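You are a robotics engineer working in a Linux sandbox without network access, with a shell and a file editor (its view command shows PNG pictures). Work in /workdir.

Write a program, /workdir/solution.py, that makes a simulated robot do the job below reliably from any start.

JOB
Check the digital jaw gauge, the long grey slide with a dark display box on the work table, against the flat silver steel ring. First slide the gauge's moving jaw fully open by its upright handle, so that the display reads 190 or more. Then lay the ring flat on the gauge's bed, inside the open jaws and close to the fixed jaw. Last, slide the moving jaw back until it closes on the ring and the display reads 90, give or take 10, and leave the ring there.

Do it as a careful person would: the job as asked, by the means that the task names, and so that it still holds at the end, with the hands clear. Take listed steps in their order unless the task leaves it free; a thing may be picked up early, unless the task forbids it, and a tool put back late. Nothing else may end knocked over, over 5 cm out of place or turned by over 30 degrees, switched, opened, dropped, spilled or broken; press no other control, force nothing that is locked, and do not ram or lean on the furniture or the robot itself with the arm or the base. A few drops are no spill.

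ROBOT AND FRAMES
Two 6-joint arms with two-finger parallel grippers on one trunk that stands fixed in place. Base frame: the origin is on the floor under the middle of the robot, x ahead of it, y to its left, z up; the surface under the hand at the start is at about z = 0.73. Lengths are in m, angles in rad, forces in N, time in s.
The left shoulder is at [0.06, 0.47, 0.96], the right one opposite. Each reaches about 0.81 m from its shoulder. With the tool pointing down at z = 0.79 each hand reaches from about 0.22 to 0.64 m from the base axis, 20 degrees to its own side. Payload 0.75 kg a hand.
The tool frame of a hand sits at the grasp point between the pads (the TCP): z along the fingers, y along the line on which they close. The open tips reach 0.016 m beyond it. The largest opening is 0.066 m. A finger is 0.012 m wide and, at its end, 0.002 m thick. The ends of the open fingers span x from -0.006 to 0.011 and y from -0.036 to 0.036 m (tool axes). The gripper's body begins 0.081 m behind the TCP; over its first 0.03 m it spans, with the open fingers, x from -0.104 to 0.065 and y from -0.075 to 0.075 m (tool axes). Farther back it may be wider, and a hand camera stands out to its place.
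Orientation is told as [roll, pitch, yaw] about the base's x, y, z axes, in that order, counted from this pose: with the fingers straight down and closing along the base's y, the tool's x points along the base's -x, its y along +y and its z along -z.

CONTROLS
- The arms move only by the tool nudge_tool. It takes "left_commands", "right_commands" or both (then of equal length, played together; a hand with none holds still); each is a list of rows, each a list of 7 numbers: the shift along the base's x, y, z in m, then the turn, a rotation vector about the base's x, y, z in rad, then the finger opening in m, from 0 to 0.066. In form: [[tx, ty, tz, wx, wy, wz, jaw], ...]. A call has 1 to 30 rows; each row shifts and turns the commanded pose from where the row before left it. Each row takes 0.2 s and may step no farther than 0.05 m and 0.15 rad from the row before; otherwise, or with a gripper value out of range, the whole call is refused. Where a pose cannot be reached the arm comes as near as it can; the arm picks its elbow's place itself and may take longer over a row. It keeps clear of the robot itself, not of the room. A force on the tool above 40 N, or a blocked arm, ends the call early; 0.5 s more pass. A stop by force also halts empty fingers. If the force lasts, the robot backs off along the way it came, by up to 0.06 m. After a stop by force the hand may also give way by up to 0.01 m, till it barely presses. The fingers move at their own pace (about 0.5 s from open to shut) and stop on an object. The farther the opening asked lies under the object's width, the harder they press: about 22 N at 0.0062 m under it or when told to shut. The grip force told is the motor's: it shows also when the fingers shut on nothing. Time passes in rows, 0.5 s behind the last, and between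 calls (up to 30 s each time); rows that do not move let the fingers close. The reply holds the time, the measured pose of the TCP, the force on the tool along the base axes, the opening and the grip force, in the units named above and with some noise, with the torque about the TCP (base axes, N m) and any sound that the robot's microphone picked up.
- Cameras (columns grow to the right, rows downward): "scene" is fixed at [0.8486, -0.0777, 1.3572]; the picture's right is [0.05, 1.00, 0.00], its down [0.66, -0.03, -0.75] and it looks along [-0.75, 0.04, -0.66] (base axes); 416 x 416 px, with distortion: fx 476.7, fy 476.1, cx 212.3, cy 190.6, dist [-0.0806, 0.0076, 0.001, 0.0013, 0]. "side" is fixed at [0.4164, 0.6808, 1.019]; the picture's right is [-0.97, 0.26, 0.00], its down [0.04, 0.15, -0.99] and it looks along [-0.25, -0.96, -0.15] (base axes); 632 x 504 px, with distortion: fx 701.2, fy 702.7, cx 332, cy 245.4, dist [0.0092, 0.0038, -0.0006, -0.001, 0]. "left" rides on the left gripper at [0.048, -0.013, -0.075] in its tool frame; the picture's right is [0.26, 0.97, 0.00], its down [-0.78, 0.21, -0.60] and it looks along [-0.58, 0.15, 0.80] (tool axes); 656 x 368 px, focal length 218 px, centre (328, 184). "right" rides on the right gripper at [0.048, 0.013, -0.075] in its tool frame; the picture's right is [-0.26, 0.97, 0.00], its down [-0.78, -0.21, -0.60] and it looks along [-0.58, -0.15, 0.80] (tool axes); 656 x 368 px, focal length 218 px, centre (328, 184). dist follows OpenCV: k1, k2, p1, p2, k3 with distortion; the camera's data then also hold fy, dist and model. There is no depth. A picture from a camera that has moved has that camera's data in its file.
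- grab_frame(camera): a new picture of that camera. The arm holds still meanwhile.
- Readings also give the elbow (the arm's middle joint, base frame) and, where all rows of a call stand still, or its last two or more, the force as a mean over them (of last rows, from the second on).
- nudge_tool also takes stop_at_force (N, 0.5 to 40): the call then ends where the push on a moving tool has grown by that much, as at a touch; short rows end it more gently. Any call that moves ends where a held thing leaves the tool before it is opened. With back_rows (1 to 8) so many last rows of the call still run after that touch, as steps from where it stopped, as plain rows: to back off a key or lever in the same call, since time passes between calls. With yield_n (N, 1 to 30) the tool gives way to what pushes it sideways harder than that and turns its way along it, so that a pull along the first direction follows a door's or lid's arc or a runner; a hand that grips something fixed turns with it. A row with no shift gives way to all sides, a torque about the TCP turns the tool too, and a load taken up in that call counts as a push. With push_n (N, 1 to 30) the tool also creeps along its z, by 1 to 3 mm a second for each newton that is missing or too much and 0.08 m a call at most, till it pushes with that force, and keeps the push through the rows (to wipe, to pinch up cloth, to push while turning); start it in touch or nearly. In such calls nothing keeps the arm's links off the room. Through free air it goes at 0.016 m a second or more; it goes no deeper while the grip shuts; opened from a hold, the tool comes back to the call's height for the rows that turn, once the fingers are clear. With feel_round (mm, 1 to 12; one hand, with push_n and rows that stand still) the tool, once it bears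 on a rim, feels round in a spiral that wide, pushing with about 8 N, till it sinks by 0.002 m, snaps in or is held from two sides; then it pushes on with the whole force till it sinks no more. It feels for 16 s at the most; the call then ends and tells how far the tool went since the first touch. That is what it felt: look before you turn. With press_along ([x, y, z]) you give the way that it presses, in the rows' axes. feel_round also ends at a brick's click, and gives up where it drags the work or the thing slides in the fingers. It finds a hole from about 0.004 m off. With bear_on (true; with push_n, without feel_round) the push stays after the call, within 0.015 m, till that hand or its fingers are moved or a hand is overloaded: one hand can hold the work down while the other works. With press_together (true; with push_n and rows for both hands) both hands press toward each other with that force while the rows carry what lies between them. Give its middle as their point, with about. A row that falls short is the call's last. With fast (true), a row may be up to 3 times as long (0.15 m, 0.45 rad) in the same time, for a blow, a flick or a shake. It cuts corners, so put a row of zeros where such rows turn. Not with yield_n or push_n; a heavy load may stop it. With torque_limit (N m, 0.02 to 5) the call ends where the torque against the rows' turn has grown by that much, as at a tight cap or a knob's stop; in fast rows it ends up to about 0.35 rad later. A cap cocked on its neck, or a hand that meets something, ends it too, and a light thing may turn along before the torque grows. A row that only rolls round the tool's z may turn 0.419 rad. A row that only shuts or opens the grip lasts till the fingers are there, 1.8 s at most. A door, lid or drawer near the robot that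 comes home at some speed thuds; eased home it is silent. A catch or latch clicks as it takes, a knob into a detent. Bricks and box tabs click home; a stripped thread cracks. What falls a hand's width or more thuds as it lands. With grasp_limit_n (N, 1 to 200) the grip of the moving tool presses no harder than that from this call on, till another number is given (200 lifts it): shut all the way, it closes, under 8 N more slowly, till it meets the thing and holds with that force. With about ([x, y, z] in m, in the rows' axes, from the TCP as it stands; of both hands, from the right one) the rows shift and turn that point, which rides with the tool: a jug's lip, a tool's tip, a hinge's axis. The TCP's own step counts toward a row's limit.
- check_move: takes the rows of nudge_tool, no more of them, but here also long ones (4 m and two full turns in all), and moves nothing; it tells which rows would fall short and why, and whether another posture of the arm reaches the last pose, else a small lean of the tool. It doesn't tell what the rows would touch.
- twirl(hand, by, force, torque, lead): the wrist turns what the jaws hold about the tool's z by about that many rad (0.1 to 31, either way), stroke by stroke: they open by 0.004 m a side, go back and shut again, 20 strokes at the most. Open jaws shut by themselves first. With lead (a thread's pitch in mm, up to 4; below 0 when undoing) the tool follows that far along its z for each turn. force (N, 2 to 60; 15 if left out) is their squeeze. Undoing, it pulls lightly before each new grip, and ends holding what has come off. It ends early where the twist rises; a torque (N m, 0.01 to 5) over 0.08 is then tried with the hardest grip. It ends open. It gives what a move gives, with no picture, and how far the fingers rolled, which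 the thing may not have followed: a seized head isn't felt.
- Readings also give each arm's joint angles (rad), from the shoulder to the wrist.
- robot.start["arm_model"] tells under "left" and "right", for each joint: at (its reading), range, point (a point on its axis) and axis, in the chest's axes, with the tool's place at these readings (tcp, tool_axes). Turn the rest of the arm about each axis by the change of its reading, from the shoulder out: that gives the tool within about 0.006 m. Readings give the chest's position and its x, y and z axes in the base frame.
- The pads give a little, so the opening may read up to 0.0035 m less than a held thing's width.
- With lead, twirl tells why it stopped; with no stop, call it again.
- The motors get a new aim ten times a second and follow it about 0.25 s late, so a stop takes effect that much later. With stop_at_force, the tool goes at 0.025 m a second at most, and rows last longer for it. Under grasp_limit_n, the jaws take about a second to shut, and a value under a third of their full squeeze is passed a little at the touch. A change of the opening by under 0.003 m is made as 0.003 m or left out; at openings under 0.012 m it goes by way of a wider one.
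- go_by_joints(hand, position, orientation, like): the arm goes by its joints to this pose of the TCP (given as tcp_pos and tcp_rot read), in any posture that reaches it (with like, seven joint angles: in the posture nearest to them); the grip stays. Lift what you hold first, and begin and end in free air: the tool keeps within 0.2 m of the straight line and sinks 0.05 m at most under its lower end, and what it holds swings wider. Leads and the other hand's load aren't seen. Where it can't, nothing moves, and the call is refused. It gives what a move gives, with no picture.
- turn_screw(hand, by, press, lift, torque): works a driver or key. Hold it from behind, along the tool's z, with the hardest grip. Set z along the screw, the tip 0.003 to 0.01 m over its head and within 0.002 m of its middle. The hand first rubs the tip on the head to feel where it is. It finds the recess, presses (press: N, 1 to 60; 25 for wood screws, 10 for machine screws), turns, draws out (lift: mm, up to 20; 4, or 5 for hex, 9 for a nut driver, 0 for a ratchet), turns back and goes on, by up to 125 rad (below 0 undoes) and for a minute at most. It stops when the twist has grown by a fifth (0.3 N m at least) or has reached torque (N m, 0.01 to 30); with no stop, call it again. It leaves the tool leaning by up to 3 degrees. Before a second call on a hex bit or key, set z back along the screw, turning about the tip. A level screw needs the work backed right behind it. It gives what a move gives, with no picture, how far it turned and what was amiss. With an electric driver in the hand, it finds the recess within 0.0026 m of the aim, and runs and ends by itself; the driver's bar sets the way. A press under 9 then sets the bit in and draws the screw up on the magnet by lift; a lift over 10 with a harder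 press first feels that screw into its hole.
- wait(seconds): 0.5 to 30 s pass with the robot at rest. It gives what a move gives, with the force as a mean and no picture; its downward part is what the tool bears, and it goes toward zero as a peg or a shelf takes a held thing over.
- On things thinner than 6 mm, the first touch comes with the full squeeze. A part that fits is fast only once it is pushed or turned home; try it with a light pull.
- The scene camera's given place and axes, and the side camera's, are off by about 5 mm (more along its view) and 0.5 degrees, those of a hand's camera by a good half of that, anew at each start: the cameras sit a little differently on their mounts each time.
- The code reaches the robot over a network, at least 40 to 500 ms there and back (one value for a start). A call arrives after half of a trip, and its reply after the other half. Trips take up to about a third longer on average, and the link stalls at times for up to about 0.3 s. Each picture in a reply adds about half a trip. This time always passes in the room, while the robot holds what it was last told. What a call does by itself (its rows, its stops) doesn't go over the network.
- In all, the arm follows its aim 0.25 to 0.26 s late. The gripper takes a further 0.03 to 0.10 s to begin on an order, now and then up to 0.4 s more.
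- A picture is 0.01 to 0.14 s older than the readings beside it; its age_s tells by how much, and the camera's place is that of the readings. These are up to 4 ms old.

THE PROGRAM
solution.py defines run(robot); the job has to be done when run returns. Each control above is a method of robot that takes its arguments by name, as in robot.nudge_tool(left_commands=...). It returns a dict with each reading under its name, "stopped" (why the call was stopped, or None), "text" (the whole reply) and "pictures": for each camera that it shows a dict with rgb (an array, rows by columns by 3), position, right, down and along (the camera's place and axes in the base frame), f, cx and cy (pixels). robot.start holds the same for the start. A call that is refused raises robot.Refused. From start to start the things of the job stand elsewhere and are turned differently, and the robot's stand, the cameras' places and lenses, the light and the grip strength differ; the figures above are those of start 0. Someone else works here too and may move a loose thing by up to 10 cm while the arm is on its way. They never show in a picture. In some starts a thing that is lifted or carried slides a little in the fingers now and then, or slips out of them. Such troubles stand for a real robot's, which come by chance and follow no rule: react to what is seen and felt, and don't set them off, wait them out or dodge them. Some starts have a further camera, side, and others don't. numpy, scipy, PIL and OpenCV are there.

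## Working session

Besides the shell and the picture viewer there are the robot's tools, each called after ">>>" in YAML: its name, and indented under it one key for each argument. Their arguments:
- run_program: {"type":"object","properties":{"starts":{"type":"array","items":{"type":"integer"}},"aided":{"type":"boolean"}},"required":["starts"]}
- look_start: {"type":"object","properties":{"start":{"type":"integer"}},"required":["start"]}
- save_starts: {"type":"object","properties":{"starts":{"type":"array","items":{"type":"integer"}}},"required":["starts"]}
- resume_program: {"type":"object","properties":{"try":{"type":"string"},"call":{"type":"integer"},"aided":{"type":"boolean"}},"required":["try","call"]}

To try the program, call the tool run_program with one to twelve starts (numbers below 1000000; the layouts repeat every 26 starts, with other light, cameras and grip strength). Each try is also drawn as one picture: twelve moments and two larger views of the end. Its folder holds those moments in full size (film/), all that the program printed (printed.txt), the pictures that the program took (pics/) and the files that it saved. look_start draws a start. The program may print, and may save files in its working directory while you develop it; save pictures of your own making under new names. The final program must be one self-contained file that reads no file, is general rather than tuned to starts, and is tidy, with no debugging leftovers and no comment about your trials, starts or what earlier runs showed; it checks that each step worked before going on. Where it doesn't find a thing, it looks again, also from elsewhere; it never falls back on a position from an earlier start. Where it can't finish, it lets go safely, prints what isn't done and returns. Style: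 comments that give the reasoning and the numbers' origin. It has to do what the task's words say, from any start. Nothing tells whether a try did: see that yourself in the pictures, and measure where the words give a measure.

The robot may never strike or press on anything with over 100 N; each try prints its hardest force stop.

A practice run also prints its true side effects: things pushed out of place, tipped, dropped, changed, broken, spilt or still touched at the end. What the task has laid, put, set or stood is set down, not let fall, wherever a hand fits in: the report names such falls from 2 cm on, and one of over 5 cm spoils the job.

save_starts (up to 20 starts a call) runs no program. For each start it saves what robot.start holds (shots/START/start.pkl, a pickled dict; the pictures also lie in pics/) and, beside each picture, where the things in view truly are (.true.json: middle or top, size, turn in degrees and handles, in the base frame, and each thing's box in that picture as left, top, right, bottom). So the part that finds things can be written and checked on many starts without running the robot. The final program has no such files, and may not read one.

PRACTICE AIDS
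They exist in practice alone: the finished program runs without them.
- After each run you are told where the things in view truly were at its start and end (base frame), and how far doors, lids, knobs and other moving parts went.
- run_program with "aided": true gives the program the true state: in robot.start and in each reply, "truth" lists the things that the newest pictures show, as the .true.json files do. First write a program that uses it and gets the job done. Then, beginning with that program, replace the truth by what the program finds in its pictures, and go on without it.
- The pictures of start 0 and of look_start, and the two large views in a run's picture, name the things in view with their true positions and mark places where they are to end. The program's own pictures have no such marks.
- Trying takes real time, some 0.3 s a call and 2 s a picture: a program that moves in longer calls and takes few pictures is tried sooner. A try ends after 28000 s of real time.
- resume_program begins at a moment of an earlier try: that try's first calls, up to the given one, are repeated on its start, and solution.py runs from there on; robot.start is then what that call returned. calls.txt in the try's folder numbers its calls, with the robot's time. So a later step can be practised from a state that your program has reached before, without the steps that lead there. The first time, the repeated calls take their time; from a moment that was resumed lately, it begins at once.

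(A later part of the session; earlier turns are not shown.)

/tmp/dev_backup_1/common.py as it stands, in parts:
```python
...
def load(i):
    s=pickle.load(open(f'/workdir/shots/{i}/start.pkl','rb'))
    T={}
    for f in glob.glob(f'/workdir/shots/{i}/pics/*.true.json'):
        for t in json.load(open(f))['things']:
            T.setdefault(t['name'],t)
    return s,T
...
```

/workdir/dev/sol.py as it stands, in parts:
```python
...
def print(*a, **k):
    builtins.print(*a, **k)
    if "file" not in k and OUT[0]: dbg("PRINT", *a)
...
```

```bash
cd /workdir && grep -vE "follow|register|offsets|grab_frame|ring q|option" runs/026_start123/dbg.txt | sed -e 's/  */ /g' | cut -c1-200 | sed -n 1,150p
```

```text
 3.4 #1 left [0.2977, 0.4741, 1.0556] F [11.7, 0.2, 4.0] w 0.0659 0.0
 4.3 #2 go_by_joints {'hand': 'left', 'position': [0.2922424264124468, 0.47528537960190786, 1.0618890418153737], 'orientation': [0.0009710279288608003, -0.05292184746159023, -0.003123704192446863], 'l
 7.9 #3 right [0.2968, -0.4707, 1.0573] F [2.9, 1.9, -5.2] w 0.0659 0.2
 8.8 #4 go_by_joints {'hand': 'right', 'position': [0.2943433610534093, -0.47198296467941775, 1.068531688613413], 'orientation': [0.0011369316152805933, -0.07296764505529185, 0.005110678250198579], 'l
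 8.8 survey gap q 0.67 10.0
 8.8 stroke right yaw 10 lean 30 to 0.073 [1.9 1.3 1.8 6.1 inf inf inf] [inf 4.2 3.4 3.7 4.4 4.5 4. ]
 16.7 #6 right [0.4527, -0.0641, 0.9231] F [-12.8, -18.2, -2.6] w 0.0659 0.1
 19.2 #8 right [0.4746, -0.0496, 0.8667] F [-13.8, -15.4, 2.8] w 0.0659 0.1
 19.2 stage 0.045 miss [-2.1 -0.1 -0.6] 9.4
 22.5 #10 right [0.5, -0.0454, 0.8277] F [-16.2, -18.7, 2.1] w 0.0659 0.0
 23.6 #11 right [0.4989, -0.0441, 0.8293] F [-2.9, -4.5, -5.3] w 0.0659 0.0
 23.6 stage 0.0 miss [-0.3 1.7 0.2] 9.6
 25.4 #13 right [0.4995, -0.0436, 0.8301] F [-2.0, -2.3, -0.3] w 0.0659 0.1
 26.8 #14 right [0.4984, -0.0447, 0.8295] F [-2.5, -4.1, 0.4] w 0.0273 29.1
 29.5 #16 right [0.4875, 0.0014, 0.8292] F [-14.8, -26.1, 1.4] w 0.0273 29.3
 29.5 leg ask 52.0 moved 48.4 gap 59.3 trail 2.0 TRUE ring [151.6 187.1 -4. ] tilt 0 gap 58.4
 31.8 #18 right [0.4836, 0.0186, 0.8293] F [-17.9, -28.8, 2.3] w 0.0273 29.3
 31.8 leg ask 20.7 moved 17.4 gap 76.7 trail 3.6 TRUE ring [151.6 187.1 -4. ] tilt 0 gap 75.9
 33.7 #20 right [0.4805, 0.0217, 0.8266] F [-16.2, -26.7, 1.4] w 0.0524 0.0
 36.2 #21 right [0.4577, 0.0162, 0.8566] F [16.3, 23.5, -5.6] w 0.0524 0.1
 37.8 #22 right [0.4175, 0.0101, 0.9222] F [14.7, 24.4, -1.1] w 0.0524 0.1
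 42.2 #23 right [0.2925, -0.462, 1.0525] F [1.5, 1.0, -10.7] w 0.0659 0.1
 42.2 survey gap q 0.69 76.0
 42.2 stroke left yaw -20 lean 25 to 0.200 [1.4 1.2 1.1 1.1 1.1 1.2 1.4] [inf 2.5 2.3 2.1 1.9 1.8 1.4]
 48.4 #25 left [0.4504, 0.0253, 0.9239] F [-12.2, 17.4, -1.8] w 0.0659 0.1
 50.7 #27 left [0.4549, 0.0112, 0.8751] F [-0.4, 0.2, 5.2] w 0.0659 0.1
 51.8 #28 left [0.458, 0.0061, 0.8812] F [-0.6, 1.0, -6.5] w 0.0659 0.0
 53.0 #29 left [0.454, 0.0123, 0.8736] F [0.7, 0.5, -6.8] w 0.0659 0.0
 54.2 #30 left [0.4554, 0.0076, 0.8785] F [0.1, -3.3, -6.2] w 0.0659 0.1
 54.2 stage 0.045 miss [-2.8 -1.1 1.8] 17.4
 57.2 #32 left [0.4772, -0.0026, 0.8393] F [-11.8, 14.5, 3.6] w 0.0659 0.0
 58.4 #33 left [0.4762, -0.0017, 0.837] F [0.9, -0.1, 2.9] w 0.0659 0.1
 58.4 stage 0.0 miss [ 0.5 -3. 0.6] 8.6
 60.1 #35 left [0.4745, 0.0005, 0.8331] F [13.2, -18.0, -5.0] w 0.0659 0.1
 61.3 #36 left [0.4748, 0.0012, 0.8333] F [13.3, -18.1, -6.7] w 0.0659 0.2
 62.4 #37 left [0.4756, 0.0019, 0.8357] F [10.6, -14.9, -5.9] w 0.0659 0.1
 62.4 stage 0.0 miss [-0.3 0.7 -0.7] 1.5
 64.2 #39 left [0.4763, 0.0026, 0.8363] F [1.8, -3.5, -1.0] w 0.0659 0.0
 65.7 #40 left [0.4759, 0.0017, 0.8366] F [-1.6, 1.2, -0.2] w 0.0273 28.8
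 68.4 #42 left [0.4622, 0.0589, 0.8364] F [15.0, -16.2, -3.7] w 0.0273 29.3
 68.4 leg ask 52.0 moved 59.0 gap 136.0 trail 2.0 TRUE ring [151.6 187.1 -4. ] tilt 0 gap 136.6
 70.9 #44 left [0.4514, 0.1057, 0.8363] F [13.1, -15.2, -5.4] w 0.0273 29.1
 70.9 leg ask 45.0 moved 47.6 gap 183.6 trail -5.0 TRUE ring [151.6 187.1 -4. ] tilt 0 gap 184.8
 73.0 #46 left [0.4474, 0.1203, 0.8361] F [14.2, -16.8, -10.7] w 0.0272 29.1
 73.0 leg ask 16.8 moved 15.4 gap 199.0 trail -2.6 TRUE ring [151.6 187.1 -4. ] tilt 0 gap 200.0
 74.9 #48 left [0.4487, 0.1203, 0.8425] F [8.7, -11.2, -6.7] w 0.0522 0.0
 77.5 #49 left [0.4329, 0.1292, 0.8878] F [11.6, -11.6, -3.7] w 0.0522 0.0
 78.8 #50 left [0.4175, 0.1377, 0.9379] F [10.6, -10.6, -2.7] w 0.0522 0.0
 80.0 #51 left [0.4147, 0.1399, 0.9291] F [0.3, 0.3, 4.8] w 0.0522 0.1
 83.6 #52 left [0.2918, 0.4839, 1.033] F [3.5, -0.3, -8.7] w 0.0659 0.0
 83.6 survey gap q 0.60 200.0
 95.7 #54 left [0.2285, 0.0642, 0.9267] F [-1.4, 14.5, -1.6] w 0.0449 0.1
 98.8 #56 left [0.2417, 0.0499, 0.8399] F [-3.6, 11.7, 3.8] w 0.0449 0.1
 99.9 #57 left [0.2363, 0.0488, 0.8355] F [0.4, -1.8, 6.1] w 0.0449 0.1
 99.9 stage 0.09 miss [-6.8 0.4 -0. ] 11.9
 101.6 #59 left [0.2431, 0.0501, 0.8352] F [-4.2, 13.4, 1.5] w 0.0449 0.0
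 101.6 stage 0.09 miss [-1.3 0.6 -0.2] 18.3
 103.8 #61 left [0.2601, 0.0487, 0.79] F [-3.5, 10.1, 4.3] w 0.0449 0.1
 103.8 stage 0.04 miss [1.4 0.3 1.7] 13.6
 105.5 #63 left [0.2616, 0.0482, 0.7831] F [-4.4, 10.5, 5.7] w 0.0449 0.0
 105.5 PRINT Looking again, since the left arm has fallen short
 108.1 #64 left [0.2502, 0.0493, 0.8185] F [4.8, -13.0, -8.2] w 0.0449 0.0
 110.1 #65 left [0.2189, 0.0512, 0.9229] F [0.4, -0.8, -9.6] w 0.0449 0.1
 114.0 #66 left [0.2978, 0.4734, 1.045] F [-8.8, -0.3, -7.9] w 0.0659 0.0
 115.0 #67 go_by_joints {'hand': 'left', 'position': [0.2999201450875857, 0.4739151572103706, 1.0490630167116], 'orientation': [0.08699614371369838, -0.06810278276722914, -0.06362917496675555], 'like'
 115.0 survey gap q 0.59 200.0
 127.6 #69 right [0.2806, -0.0092, 0.9272] F [-8.2, -22.3, -3.5] w 0.0449 0.1
 130.7 #71 right [0.2864, -0.0086, 0.8321] F [2.0, 6.0, 5.2] w 0.0449 0.1
 131.8 #72 right [0.2863, -0.0027, 0.8377] F [-9.3, -20.1, 0.6] w 0.0449 0.1
 131.8 stage 0.09 miss [-0.8 -1. 1.3] 9.6
 134.1 #74 right [0.2899, 0.0002, 0.7874] F [-2.9, -3.0, 4.8] w 0.0449 0.1
 134.1 stage 0.04 miss [-1.4 0.4 0.5] 9.4
 136.7 #76 right [0.2965, 0.0011, 0.754] F [-9.0, -17.5, 6.0] w 0.0449 0.0
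 138.1 #77 right [0.2944, 0.0025, 0.753] F [1.1, 1.1, 4.5] w 0.0449 0.1
 139.2 #78 right [0.2932, -0.0015, 0.7518] F [-2.7, -4.2, 3.1] w 0.0449 0.0
 140.4 #79 right [0.2942, -0.001, 0.7518] F [-6.9, -15.0, 4.2] w 0.0449 0.1
 140.4 stage 0.006 miss [-0.3 -1.2 -1.1] 15.8
 142.2 #81 right [0.2958, 0.0013, 0.7474] F [-0.7, -1.1, 7.2] w 0.0449 0.5
 143.4 #82 right [0.2958, 0.0014, 0.7475] F [-1.4, -5.1, -1.1] w 0.0449 0.1
 144.8 #83 right [0.2952, 0.0012, 0.7475] F [-1.2, -4.1, -0.7] w 0.0189 28.8
 144.8 held [ 2.4 33.8 -0.4] [ -92.7 2. -995.7] w 18.9
 144.8 drag [ 19.5 -57.4]
 148.2 #85 right [0.3101, -0.0428, 0.7476] F [8.7, 20.6, -4.5] w 0.0189 29.3
 148.2 held [ 2.2 33.8 -0.2] [-101.7 4.1 -994.8] w 18.9
 148.2 drag [ 5.5 -13.5]
 150.2 #87 right [0.3152, -0.0552, 0.7474] F [9.0, 19.1, -5.2] w 0.0189 29.4
 150.2 held [ 2.2 33.9 -0.1] [-113.9 9.1 -993.4] w 18.9
 150.2 drag [ 0.6 -0.9]
 151.9 #89 right [0.3153, -0.0555, 0.7474] F [-3.5, -8.5, 0.7] w 0.0189 29.1
 153.6 #90 right [0.3151, -0.0547, 0.7478] F [-3.1, -5.0, -0.9] w 0.044 0.2
 156.2 #91 right [0.311, -0.0557, 0.7891] F [8.7, 15.4, -8.3] w 0.044 0.0
 158.2 #92 right [0.2963, -0.0596, 0.9241] F [-1.0, -2.0, -9.6] w 0.044 0.0
 161.9 #93 right [0.3013, -0.4619, 1.0531] F [0.7, 1.5, -11.0] w 0.0659 0.1
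 161.9 survey gap q 0.60 200.0
 177.5 #95 right [0.2996, -0.0955, 0.9275] F [-9.8, -13.6, -2.3] w 0.0449 0.1
 180.5 #97 right [0.2873, -0.0633, 0.8362] F [3.7, 2.1, 6.7] w 0.0449 0.1
 180.5 stage 0.09 miss [ 1.3 -0.5 3.1] 6.2
 182.8 #99 right [0.2809, -0.0488, 0.7855] F [-6.5, -12.0, 6.4] w 0.0449 0.1
 182.8 stage 0.04 miss [-0.4 -1.9 -0.6] 20.5
 185.5 #101 right [0.2783, -0.036, 0.7529] F [-6.6, -12.5, 6.9] w 0.0449 0.1
 185.5 stage 0.006 miss [ 0.9 -1. -1.4] 11.1
 187.3 #103 right [0.278, -0.0336, 0.75] F [-6.5, -15.0, 10.3] w 0.0451 0.9
 188.5 #104 right [0.2781, -0.0332, 0.7501] F [-1.0, -2.6, 1.4] w 0.0449 0.0
 189.9 #105 right [0.2775, -0.033, 0.7505] F [-6.2, -7.2, 0.0] w 0.0199 28.6
 189.9 held [ 1. -34.5 1.7] [-340.5 1.8 -940.2] w 19.9
 189.9 carry [ 37.2 182.1 -21.6] M 1.11
 191.9 #107 right [0.2757, -0.0361, 0.7522] F [7.1, 8.3, -18.3] w 0.0199 29.1
 191.9 held [ 1. -34.5 1.6] [-330.9 8.1 -943.6] w 19.9
 191.9 carry [ 34. 184.7 -20.2] M 1.11
 194.0 #109 right [0.2734, -0.0371, 0.7583] F [10.0, 15.8, -17.9] w 0.0197 29.1
 194.0 held [ 1. -34.5 1.6] [-332. 7.7 -943.2] w 19.7
 194.0 carry [ 33.7 186.8 -14.3] M 1.10
 198.9 #111 right [0.2709, -0.0344, 0.8542] F [-0.3, -1.1, -18.0] w 0.0197 28.6
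 198.9 held [ 1.5 -34.3 1. ] [-342.2 -2.5 -939.6] w 19.7
 198.9 carry [ 35.7 191.2 84.7] M 1.06
 204.3 #113 right [0.4355, -0.0196, 0.8624] F [-17.2, -20.7, -7.2] w 0.0197 29.4
 205.5 #114 right [0.4375, -0.0213, 0.8585] F [-1.0, -1.5, -0.8] w 0.0197 28.6
 205.5 held [ 1.1 -34.4 1.5] [-330.7 6.1 -943.7] w 19.7
 205.5 carry [-23.3 44.7 85.3] M 1.27
 207.7 #116 right [0.4668, 0.0066, 0.8595] F [-22.3, -27.5, -6.8] w 0.0197 29.0
 207.7 held [ 1.1 -34.4 1.5] [-332.5 6. -943.1] w 19.7
 207.7 carry [-1. 10.7 87.6] M 1.39
 210.5 #118 right [0.4759, 0.0176, 0.8323] F [-24.7, -29.5, -5.7] w 0.0197 28.3
 210.5 held [ 0.5 -34.8 1.6] [-356. -10.4 -934.4] w 19.7
 210.5 carry [ 6.7 -2.1 59.3] M 1.43
 213.3 #120 right [0.4751, 0.016, 0.8053] F [4.9, 4.8, 0.2] w 0.0197 29.1
 213.3 held [ 1.6 -34.3 1.1] [-339.9 -1.2 -940.5] w 19.7
 213.3 carry [ 4. 1. 33.6] M 1.42
 215.9 #122 right [0.478, 0.0128, 0.7805] F [-20.2, -24.1, -0.8] w 0.0197 29.0
 215.9 held [ 1.2 -34.2 1.4] [-342.6 3.6 -939.5] w 19.7
 215.9 carry [ 0.4 -1.4 8.4] M 1.42
 217.9 #124 right [0.4803, 0.0119, 0.7718] F [6.2, 7.5, 3.9] w 0.0197 29.0
 217.9 set down [ 2.2 -0.8 -8.6]
 219.3 #125 right [0.4816, 0.0131, 0.7713] F [-5.8, -5.0, 13.0] w 0.0197 29.1
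 219.3 set down [ 1.3 1.2 -0.5]
 219.3 held [ 1.2 -34.2 1.4] [-342.6 3.6 -939.5] w 19.7
 219.3 drag [-4.5 -1.1]
 221.3 #127 right [0.4816, 0.0132, 0.7714] F [13.2, 17.5, 4.2] w 0.0197 29.0
 223.5 #128 right [0.4816, 0.0133, 0.7717] F [0.7, -1.4, -0.6] w 0.0447 0.1
 224.8 #129 right [0.4809, 0.011, 0.771] F [-6.6, -8.9, -2.1] w 0.0449 0.8 stopped in row 3 (right hand): the force on the tool passed its limit at 40 N (the readings are from after the stop); the com
 224.8 PRINT Looking again, since stopped in row 3 (right hand): the force on the tool passed its limit at 40 N (the readings are from after the stop); the commanded pose is now the measured one
 225.8 #130 go_by_joints {'hand': 'left', 'position': [0.3004161675128955, 0.4745287575438205, 1.0520785263945385], 'orientation': [0.08571084538515772, -0.07679216862795113, -0.06177466406534135], 'l
 227.1 #131 right [0.4808, 0.0096, 0.7715] F [-9.2, -11.5, -0.7] w 0.0452 1.3 stopped in row 3 (right hand): the force on the tool passed its limit at 40 N (the readings are from after the stop); the 
 227.1 PRINT Looking again, since stopped in row 3 (right hand): the force on the tool passed its limit at 40 N (the readings are from after the stop); the commanded pose is now the measured one
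 228.0 #132 go_by_joints {'hand': 'left', 'position': [0.30061103074519446, 0.4753285079912924, 1.052288144765579], 'orientation': [0.08976002781391741, -0.07878403211778018, -0.06379162320353891], 'l
 229.3 #133 right [0.481, 0.0078, 0.7721] F [-8.4, -10.0, -1.3] w 0.0454 1.6 stopped in row 3 (right hand): the force on the tool passed its limit at 40 N (the readings are from after the stop); the c
 229.3 PRINT Looking again, since stopped in row 3 (right hand): the force on the tool passed its limit at 40 N (the readings are from after the stop); the commanded pose is now the measured one
 230.3 #134 go_by_joints {'hand': 'left', 'position': [0.3014089079832852, 0.4756264224869184, 1.0525031679595334], 'orientation': [0.09273506002866952, -0.08078770180168915, -0.06380467393896025], 'l
 231.5 #135 right [0.4819, 0.0062, 0.7748] F [-10.3, -12.2, -2.1] w 0.0451 1.2 stopped in row 3 (right hand): the force on the tool passed its limit at 40 N (the readings are from after the stop); the
 231.5 PRINT Looking again, since stopped in row 3 (right hand): the force on the tool passed its limit at 40 N (the readings are from after the stop); the commanded pose is now the measured one
```

```bash
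cd /workdir && sed -e 's/  */ /g' runs/026_start123/dbg.txt | cut -c1-210 | awk '$1>=217 && $1<=245' | grep -v go_by; grep -E "option" runs/026_start123/dbg.txt | sed -e 's/  */ /g' | awk '$1>160 && $1<163'; python3 - <<'E'
import pickle,numpy as np
np.set_printoptions(suppress=True,precision=4,linewidth=200)
L=pickle.load(open('/workdir/runs/026_start123/log.pkl','rb'))
for k in (127,128,129,131,133,135,137,139):
    c,kw,r=L[k]
    if c!='nudge_tool': print(k,c); continue
    print(k, r['right_joint angles'], r['right_ft_torque'], r['right_tcp_rot']); 
    if k in(129,131,139): print(np.array(kw['right_commands'])[:4,:6]*1000)
E
```

```text
 217.9 #124 right [0.4803, 0.0119, 0.7718] F [6.2, 7.5, 3.9] w 0.0197 29.0
 217.9 follow right 2 way [-1 1 -1 1 -1 1] short [ 2.9 -8.3 3.2 3.3 8.1 -9.5] fric [ 2.2 14.3 8. 2.1 5.3 3.1] droop [ 1. -21.8 13.6 -3.4 -11.4 -0.6] err [-2.3 0.7 3.6 -3.4 2.2 9.8] False
 217.9 set down [ 2.2 -0.8 -8.6]
 219.3 #125 right [0.4816, 0.0131, 0.7713] F [-5.8, -5.0, 13.0] w 0.0197 29.1
 219.3 follow right 2 way [-1 1 -1 1 -1 1] short [ 0.4 9. -5.2 0.9 8.1 -1.2] fric [ 2.2 14.3 8. 2.1 5.3 3.1] droop [ 1. -21.8 13.6 -3.4 -11.4 -0.6] err [-1.3 -1.2 -4.5 -9.2 7.6 0.2] False
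 219.3 set down [ 1.3 1.2 -0.5]
 219.3 #126 grab_frame {'camera': 'right'}
 219.3 register q 0.09 n 11 move [ 0.1 0.3 -0. ] [ 4. -1.7 0.1] gap 200.7 TRUE ring [55.4 -7.3 18. ] tilt 0 gap 200.0
 219.3 ring q 0.00 [54.9 -6.8 17.6] tilt [-10.2 -10.1] moved [ 0.2 -0.2 0.2] TRUE ring [55.4 -7.3 18. ] tilt 0 gap 200.0
 219.3 ring q 0.00 [55. -6.7 17.7] tilt [-15.7 -4.9] moved [ 0. -0.1 0.3] TRUE ring [55.4 -7.3 18. ] tilt 0 gap 200.0
 219.3 held [ 1.2 -34.2 1.4] [-342.6 3.6 -939.5] w 19.7
 219.3 drag [-4.5 -1.1]
 221.3 #127 right [0.4816, 0.0132, 0.7714] F [13.2, 17.5, 4.2] w 0.0197 29.0
 221.3 follow right 1 way [0 0 0 0 0 0] short [-0.4 0.5 -1.9 2.1 2.5 -1.2] fric [ 2.2 14.3 8. 2.1 5.3 3.1] droop [ 1. -21.8 13.6 -3.4 -11.4 -0.6] err [-0. 0. 0.2 0.1 1.8 -0.3] False
 223.5 #128 right [0.4816, 0.0133, 0.7717] F [0.7, -1.4, -0.6] w 0.0447 0.1
 224.8 #129 right [0.4809, 0.011, 0.771] F [-6.6, -8.9, -2.1] w 0.0449 0.8 stopped in row 3 (right hand): the force on the tool passed its limit at 40 N (the readings are from after the stop); the commanded pos
 224.8 PRINT Looking again, since stopped in row 3 (right hand): the force on the tool passed its limit at 40 N (the readings are from after the stop); the commanded pose is now the measured one
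 227.1 #131 right [0.4808, 0.0096, 0.7715] F [-9.2, -11.5, -0.7] w 0.0452 1.3 stopped in row 3 (right hand): the force on the tool passed its limit at 40 N (the readings are from after the stop); the commanded 
 227.1 PRINT Looking again, since stopped in row 3 (right hand): the force on the tool passed its limit at 40 N (the readings are from after the stop); the commanded pose is now the measured one
 229.3 #133 right [0.481, 0.0078, 0.7721] F [-8.4, -10.0, -1.3] w 0.0454 1.6 stopped in row 3 (right hand): the force on the tool passed its limit at 40 N (the readings are from after the stop); the commanded p
 229.3 PRINT Looking again, since stopped in row 3 (right hand): the force on the tool passed its limit at 40 N (the readings are from after the stop); the commanded pose is now the measured one
 231.5 #135 right [0.4819, 0.0062, 0.7748] F [-10.3, -12.2, -2.1] w 0.0451 1.2 stopped in row 3 (right hand): the force on the tool passed its limit at 40 N (the readings are from after the stop); the commanded
 231.5 PRINT Looking again, since stopped in row 3 (right hand): the force on the tool passed its limit at 40 N (the readings are from after the stop); the commanded pose is now the measured one
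 233.8 #137 right [0.481, 0.0043, 0.7834] F [-15.4, -18.1, 4.4] w 0.0447 0.2 stopped in row 3 (right hand): the force on the tool passed its limit at 40 N (the readings are from after the stop); the commanded p
 233.8 PRINT Looking again, since stopped in row 3 (right hand): the force on the tool passed its limit at 40 N (the readings are from after the stop); the commanded pose is now the measured one
 237.3 #139 right [0.4687, -0.0041, 0.8185] F [17.2, 22.0, -6.1] w 0.0447 0.1
 237.3 follow right 8 way [ 1 -1 1 -1 1 1] short [ 1.3 -15.2 5.3 6.8 11. -7.3] fric [ 2.2 14.3 8. 2.1 5.3 3.1] droop [ 1. -21.8 13.6 -3.4 -11.4 -0.6] err [-2.2 -0.2 6.6 0.5 3.6 4. ] False
 239.3 #140 right [0.4325, -0.0251, 0.9242] F [15.6, 18.7, -2.5] w 0.0447 0.1
 239.3 follow right 5 way [ 1 -1 1 1 1 1] short [ 2.7 -14.8 6.8 2.3 13.5 0.7] fric [ 2.2 14.3 8. 2.1 5.3 3.1] droop [ 1. -21.8 13.6 -3.4 -11.4 -0.6] err [-3.6 -1.9 5.1 -2.9 4.7 -0.7] True
 243.5 #141 right [0.2972, -0.4602, 1.0591] F [1.7, 0.9, -9.6] w 0.0657 0.0
 243.5 follow right 16 way [-1 -1 -1 1 1 -1] short [ -3.6 18.8 25.6 -9.1 -23. -11.3] fric [ 2.2 14.3 8. 2.1 5.3 3.1] droop [ 1. -21.8 13.6 -3.4 -11.4 -0.6] err [ 1.2 -2.6 -12.2 -9.7 21. 7.5] True
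 244.5 #143 grab_frame {'camera': 'scene'}
 244.5 register q 0.64 n 687 move [ 0.1 0. -2.8] [-2.4 -4.9 0.1] gap None TRUE ring [55.4 -7.3 18. ] tilt 0 gap 200.0
 244.5 survey gap q 0.61 200.0
 244.5 register q 0.65 n 809 move [-0.1 0. -0.2] [ 0.2 -1.3 0.7] gap 200.5 TRUE ring [55.4 -7.3 18. ] tilt 0 gap 200.0
 244.5 survey ring q 0.86 [55.5 -6. 16.3] [ 0.5087 -0.0257 0.7683] tilt [19.2 3.6] gap 200.5 TRUE ring [55.4 -7.3 18. ] tilt 0 gap 200.0
 244.5 stroke left yaw -10 lean 20 to 0.090 [0.9 0.9 0.8 0.8 0.8 0.9 1.2] [inf 1.5 1.6 1.7 1.8 2. 1.2]
 161.9 option 11.4 own 11.4 right -1 True [55. -2. 18.] lean -20 yaw 110 -> 30
 161.9 option 16.3 own 0.4 right -1 False [ 61.1 177.9 -4. ] lean 0 yaw 90 -> 90
 161.9 option 15.7 own 0.5 right -1 False [ 30. 175. -4.] lean 0 yaw 90 -> 90
 161.9 option 11.4 own 11.4 right -1 True [55. -2. 18.] lean -20 yaw 110 -> 30
 161.9 option 17.7 own 0.4 right -1 False [121.7 171.6 -4. ] lean 0 yaw 90 -> 90
 161.9 option 18.6 own 0.6 right 1 False [151.3 162.4 -4. ] lean -5 yaw -0 -> -0
 161.9 option 18.8 own 0.7 left 1 False [180.8 153.3 -4. ] lean -5 yaw -90 -> -90
 161.9 option 18.3 own 0.7 left 1 False [210.4 144.1 -4. ] lean -5 yaw -90 -> -90
 161.9 option 17.6 own 0.8 left 1 False [240. 135. -4.] lean 0 yaw -90 -> -90
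127 [0.887, 1.052, 0.0, 0.855, -0.134, 0.892, 0.469] [-0.72, 0.32, -0.22] [0.04, -0.362, 0.475]
128 [0.887, 1.051, 0.0, 0.855, -0.136, 0.892, 0.469] [0.03, 0.06, 0.0] [0.039, -0.361, 0.477]
129 [0.887, 1.04, 0.0, 0.881, -0.147, 0.874, 0.496] [-0.46, 0.17, -0.37] [0.04, -0.365, 0.457]
[[-2.6974 -0.0502 11.647   4.467  -4.6432  1.1902]
 [-1.5859 -1.4279  5.2106 -1.2351 -1.5105  0.6767]
 [-1.8391 -1.2336  5.166   0.0155  0.0358  0.0144]
 [-2.378  -2.057   4.7925 -4.2168  3.1303 -0.6939]]
131 [0.885, 1.031, 0.0, 0.897, -0.148, 0.866, 0.515] [-0.38, 0.16, -0.38] [0.047, -0.368, 0.437]
[[ -1.5256   2.0534  21.7038  19.5326 -18.7245   7.6641]
 [ -1.6253  -1.4116   5.2006  -1.2272  -1.5018   0.7071]
 [ -2.411   -2.054    4.7804  -4.2267   3.1067  -0.7424]
 [ -1.8709  -1.2189   5.1522   0.0123   0.0319   0.0161]]
133 [0.883, 1.023, 0.0, 0.916, -0.148, 0.852, 0.539] [-0.64, 0.19, -0.55] [0.059, -0.37, 0.412]
135 [0.883, 1.009, 0.0, 0.935, -0.157, 0.84, 0.553] [-0.35, 0.03, -0.43] [0.061, -0.379, 0.4]
137 [0.883, 0.984, 0.0, 0.953, -0.161, 0.845, 0.553] [-0.34, 0.32, -0.07] [0.058, -0.381, 0.402]
139 [0.89, 0.866, 0.0, 1.065, -0.166, 0.85, 0.565] [0.41, -0.22, 0.06] [0.058, -0.384, 0.399]
[[ -1.7449   1.6415  21.481   20.8173 -17.0503   4.6466]
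 [ -2.4872  -2.0787   4.7245  -4.2221   3.1058  -0.785 ]
 [ -1.7053  -1.4253   5.1581  -1.2299  -1.4948   0.7418]
 [ -1.9514  -1.2417   5.1087   0.0125   0.0328   0.0215]]
```

```bash
cd /workdir && ls runs/026_start123/film && export OMP_NUM_THREADS=1 && cat > dev/t30.py <<'E'
import sys, pickle, glob; sys.path.insert(0,'/workdir/dev')
from sol import *
L=pickle.load(open('/workdir/runs/026_start123/log.pkl','rb'))
ims=[cv2.resize(L[k][2]['pictures']['right']['rgb'][...,::-1],None,fx=1.5,fy=1.5) for k in (123,126)]
cv2.imwrite('/workdir/dev/a.png',np.clip(255*(np.vstack(ims)/255.)**0.6,0,255).astype(np.uint8))
E
python3 dev/t30.py; sed -e 's/  */ /g' runs/026_start123/dbg.txt | cut -c1-210 | awk '$1>=204 && $1<=217' | grep -E "offsets|register"
```

```text
00_0s.png
01_17s.png
02_42s.png
03_54s.png
04_77s.png
05_96s.png
06_115s.png
07_142s.png
08_177s.png
09_211s.png
10_258s.png
11_287s.png
 205.5 register q 0.65 n 207 move [-2. -6.8 4.8] [-28. -12. -14.4] gap 200.7 TRUE ring [ 31.9 42.3 103. ] tilt 3 gap 200.0
 205.5 offsets [-22.8 7. -14.9 -5.4 14.2 -54.5] tcp in gauge [ 64.5 52.8 106.4]
 207.7 register q 0.64 n 240 move [ 0.6 -2.9 -0.2] [7.9 8.6 5.8] gap 200.7 TRUE ring [ 51.7 7.9 105. ] tilt 2 gap 200.0
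 207.7 offsets [-14.2 17.7 -35.2 -22.5 26.1 -37.2] tcp in gauge [ 87. 18.1 107.6]
 210.5 register q 0.61 n 155 move [-1. 0.1 0.3] [-4.5 -2.2 -2.7] gap 200.7 TRUE ring [60.4 -3.3 77. ] tilt 2 gap 200.0
 210.5 offsets [-17.5 18.9 -36.2 -15.5 23.2 -44.6] tcp in gauge [94.9 6.3 79.7]
 213.3 register q 0.52 n 98 move [ 0.6 1.7 -0.3] [-2.3 -1.7 -0.2] gap 200.7 TRUE ring [58.7 -1.9 51. ] tilt 0 gap 200.0
 213.3 offsets [-19.5 9. -17.9 -12.4 13.7 -46.3] tcp in gauge [92.1 8. 53. ]
 215.9 register q 0.35 n 45 move [-0.2 0.1 -0.2] [ 0.7 -3.9 3. ] gap 200.7 TRUE ring [55.1 -4.1 26. ] tilt 1 gap 200.0
```

View /workdir/dev/a.png

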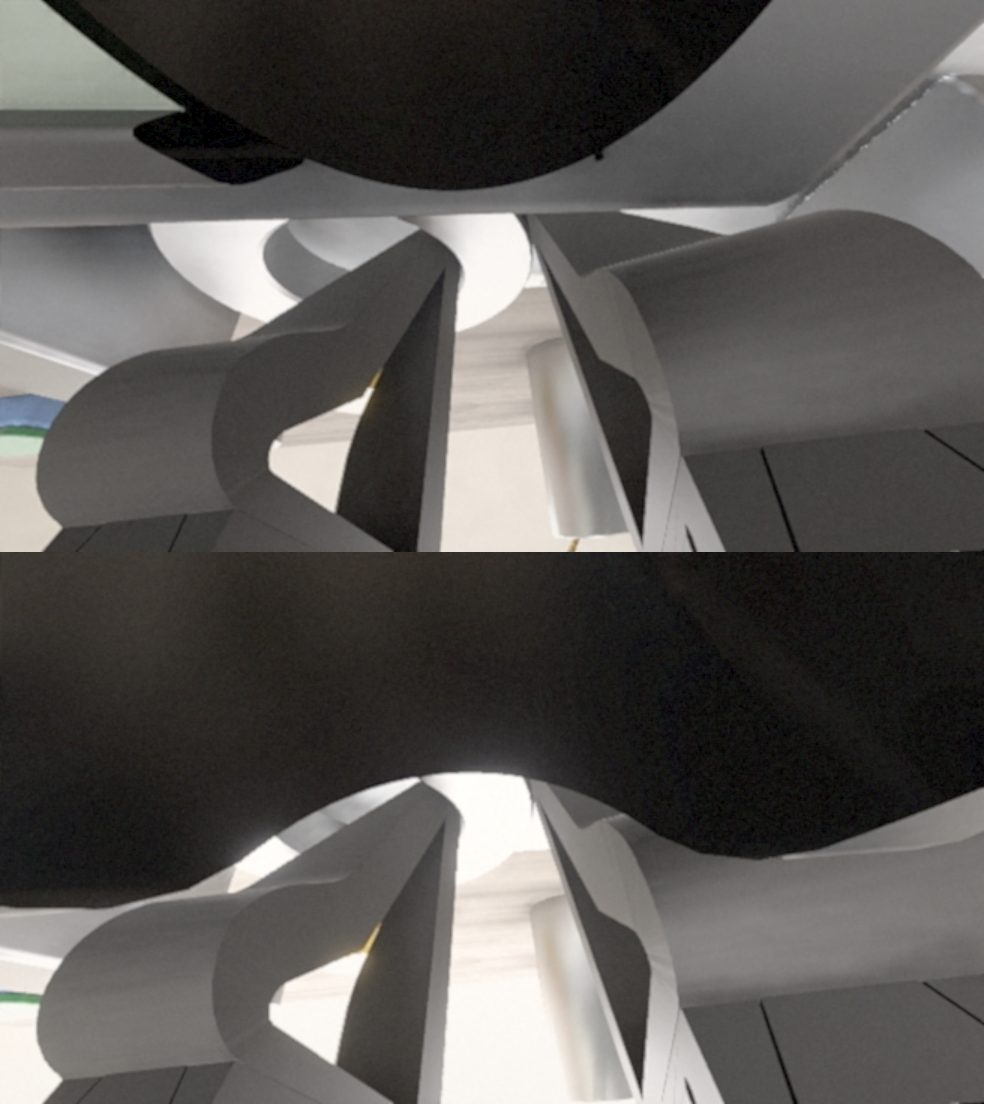

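```bash
cd /workdir && cat runs/025_start123/printed.txt | cut -c1-150; cat runs/025_start123/calls.txt | awk '{print $1,$2,$4}' | tr '\n' ';' | cut -c1-3500; ls runs/025_start123/pics | grep png | tr '\n' ' '
```

```text
Looking again, since the left arm has fallen short
Looking again, since the ring is not where it was
Looking again, since the left arm has fallen short
The carry was held up: the left arm cannot reach
The carry was held up: the left arm cannot reach
The carry was held up: the left arm cannot reach
The carry was held up: the left arm cannot reach
The carry was held up: the left arm cannot reach
The carry was held up: the left arm cannot reach
The carry was held up: the left arm cannot reach
The carry was held up: the left arm cannot reach
Looking again, since the ring does not come into place
Looking again, since stopped in row 4 (left hand): the force on the tool passed its limit at 40 N (the readings are from after the stop); the commande
Done: the jaw is closed on the ring, at a gap of 90 mm.
1 3.3 nudge_tool;2 4.2 go_by_joints;3 7.8 nudge_tool;4 8.8 go_by_joints;5 9.1 grab_frame;6 16.9 nudge_tool;7 17.1 grab_frame;8 19.4 nudge_tool;9 19.8 grab_frame;10 22.7 nudge_tool;11 23.0 grab_frame;12 24.4 nudge_tool;13 25.8 nudge_tool;14 26.1 grab_frame;15 28.6 nudge_tool;16 28.8 grab_frame;17 30.6 nudge_tool;18 30.9 grab_frame;19 32.6 nudge_tool;20 35.2 nudge_tool;21 36.7 nudge_tool;22 41.1 nudge_tool;23 41.3 grab_frame;24 47.3 nudge_tool;25 47.5 grab_frame;26 49.6 nudge_tool;27 50.8 nudge_tool;28 51.9 nudge_tool;29 53.1 nudge_tool;30 53.4 grab_frame;31 54.9 nudge_tool;32 55.1 grab_frame;33 58.0 nudge_tool;34 59.2 nudge_tool;35 59.5 grab_frame;36 60.9 nudge_tool;37 61.1 grab_frame;38 62.6 nudge_tool;39 64.2 nudge_tool;40 64.4 grab_frame;41 66.9 nudge_tool;42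 67.2 grab_frame;43 69.4 nudge_tool;44 69.7 grab_frame;45 71.8 nudge_tool;46 72.0 grab_frame;47 73.7 nudge_tool;48 76.2 nudge_tool;49 77.6 nudge_tool;50 81.2 nudge_tool;51 81.4 grab_frame;52 94.4 nudge_tool;53 95.7 nudge_tool;54 96.8 nudge_tool;55 97.1 grab_frame;56 99.8 nudge_tool;57 100.1 grab_frame;58 102.1 nudge_tool;59 102.3 grab_frame;60 103.7 nudge_tool;61 106.3 nudge_tool;62 108.0 nudge_tool;63 112.0 nudge_tool;64 113.0 go_by_joints;65 113.2 grab_frame;66 126.4 nudge_tool;67 126.7 grab_frame;68 129.4 nudge_tool;69 130.6 nudge_tool;70 131.7 nudge_tool;71 132.9 nudge_tool;72 133.2 grab_frame;73 135.2 nudge_tool;74 135.5 grab_frame;75 137.9 nudge_tool;76 139.0 nudge_tool;77 139.2 grab_frame;78 140.8 nudge_tool;79 142.0 nudge_tool;80 143.4 nudge_tool;81 143.6 grab_frame;82 146.6 nudge_tool;83 146.8 grab_frame;84 148.2 nudge_tool;85 149.8 nudge_tool;86 152.3 nudge_tool;87 154.3 nudge_tool;88 158.1 nudge_tool;89 158.3 grab_frame;90 172.7 nudge_tool;91 173.8 nudge_tool;92 174.1 grab_frame;93 176.9 nudge_tool;94 178.1 nudge_tool;95 179.2 nudge_tool;96 179.5 grab_frame;97 181.5 nudge_tool;98 181.8 grab_frame;99 184.7 nudge_tool;100 186.5 nudge_tool;101 190.4 nudge_tool;102 190.7 grab_frame;103 202.8 nudge_tool;104 203.0 grab_frame;105 205.7 nudge_tool;106 206.0 grab_frame;107 207.4 nudge_tool;108 207.6 grab_frame;109 209.4 nudge_tool;110 211.9 nudge_tool;111 213.7 nudge_tool;112 217.5 nudge_tool;113 218.5 go_by_joints;114 218.7 grab_frame;115 230.2 nudge_tool;116 230.5 grab_frame;117 233.3 nudge_tool;118 233.5 grab_frame;119 235.6 nudge_tool;120 235.8 grab_frame;121 238.2 nudge_tool;122 239.3 nudge_tool;123 239.6 grab_frame;124 241.2 nudge_tool;125 242.3 nudge_tool;126 243.8 nudge_tool;127 244.0 grab_frame;128 245.8 nudge_tool;129 246.1 grab_frame;130 250.5 nudge_tool;131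 250.8 grab_frame;132 254.3 nudge_tool;133 254.6 grab_frame;134 256.7 nudge_tool;135 256.9 grab_frame;136 259.5 nudge_tool;137 259.7 grab_frame;138 262.3 nudge_tool;139 262.5 grab_frame;140 264.5 nudge_tool;141 265.8 nudge_tool;142 266.1 grab_frame;143 267.8 nudge_tool;144 268.0 grab_frame;145 268.7 grab_frame;146 269.4 grab_frame;147 269.9 grab_frame;148 270.6 grab_frame;149 271.2 grab_frame;150 271.9 grab_frame;151 272.5 grab_frame;152 273.2 grab_frame;153 274.9 nudge_tool;154 276.3 nudge_tool;155 277.6 nudge_tool;156 278.8 nudge_tool;157 280.1 nudge_tool;158 282.7 nudge_tool;159 284.9 nudge_tool;160 286.0 nudge_tool;161 290.4 nudge_tool;162 290.6 grab_frame;163 296.0 nudge_tool;164 296.2 grab_frame;165 298.3 nudge_tool;166 299.5 nudge_tool;167 300.6 nudge_tool;168 301.8 nudge_tool;169 302.0 grab_frame;170 303.5 nudge_tool;171 303.8 grab_frame;172 306.6 nudge_tool;173 307.8 nudge_tool;174 308.0 grab_frame;175 309
000_left.png 000_right.png 000_scene.png 000_side.png 006_scene.png 009_right.png 011_right.png 014_right.png 017_right.png 020_right.png 022_right.png 029_scene.png 032_left.png 038_left.png 040_left.png 044_left.png 046_left.png 049_left.png 052_left.png 054_left.png 057_left.png 063_scene.png 068_left.png 071_left.png 073_left.png 081_scene.png 084_right.png 089_right.png 092_right.png 095_right.png 100_right.png 102_right.png 110_scene.png 114_right.png 118_right.png 120_right.png 125_scene.png 128_left.png 130_left.png 132_left.png 139_scene.png 141_left.png 144_left.png 146_left.png 149_left.png 154_left.png 156_left.png 158_left.png 160_left.png 163_left.png 165_left.png 167_left.png 170_left.png 172_left.png 173_left.png 174_left.png 175_left.png 176_left.png 178_left.png 179_left.png 180_left.png 181_left.png 192_scene.png 194_left.png 199_left.png 201_left.png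 205_left.png 207_left.png 210_left.png 212_left.png 214_left.png 225_scene.png 
```

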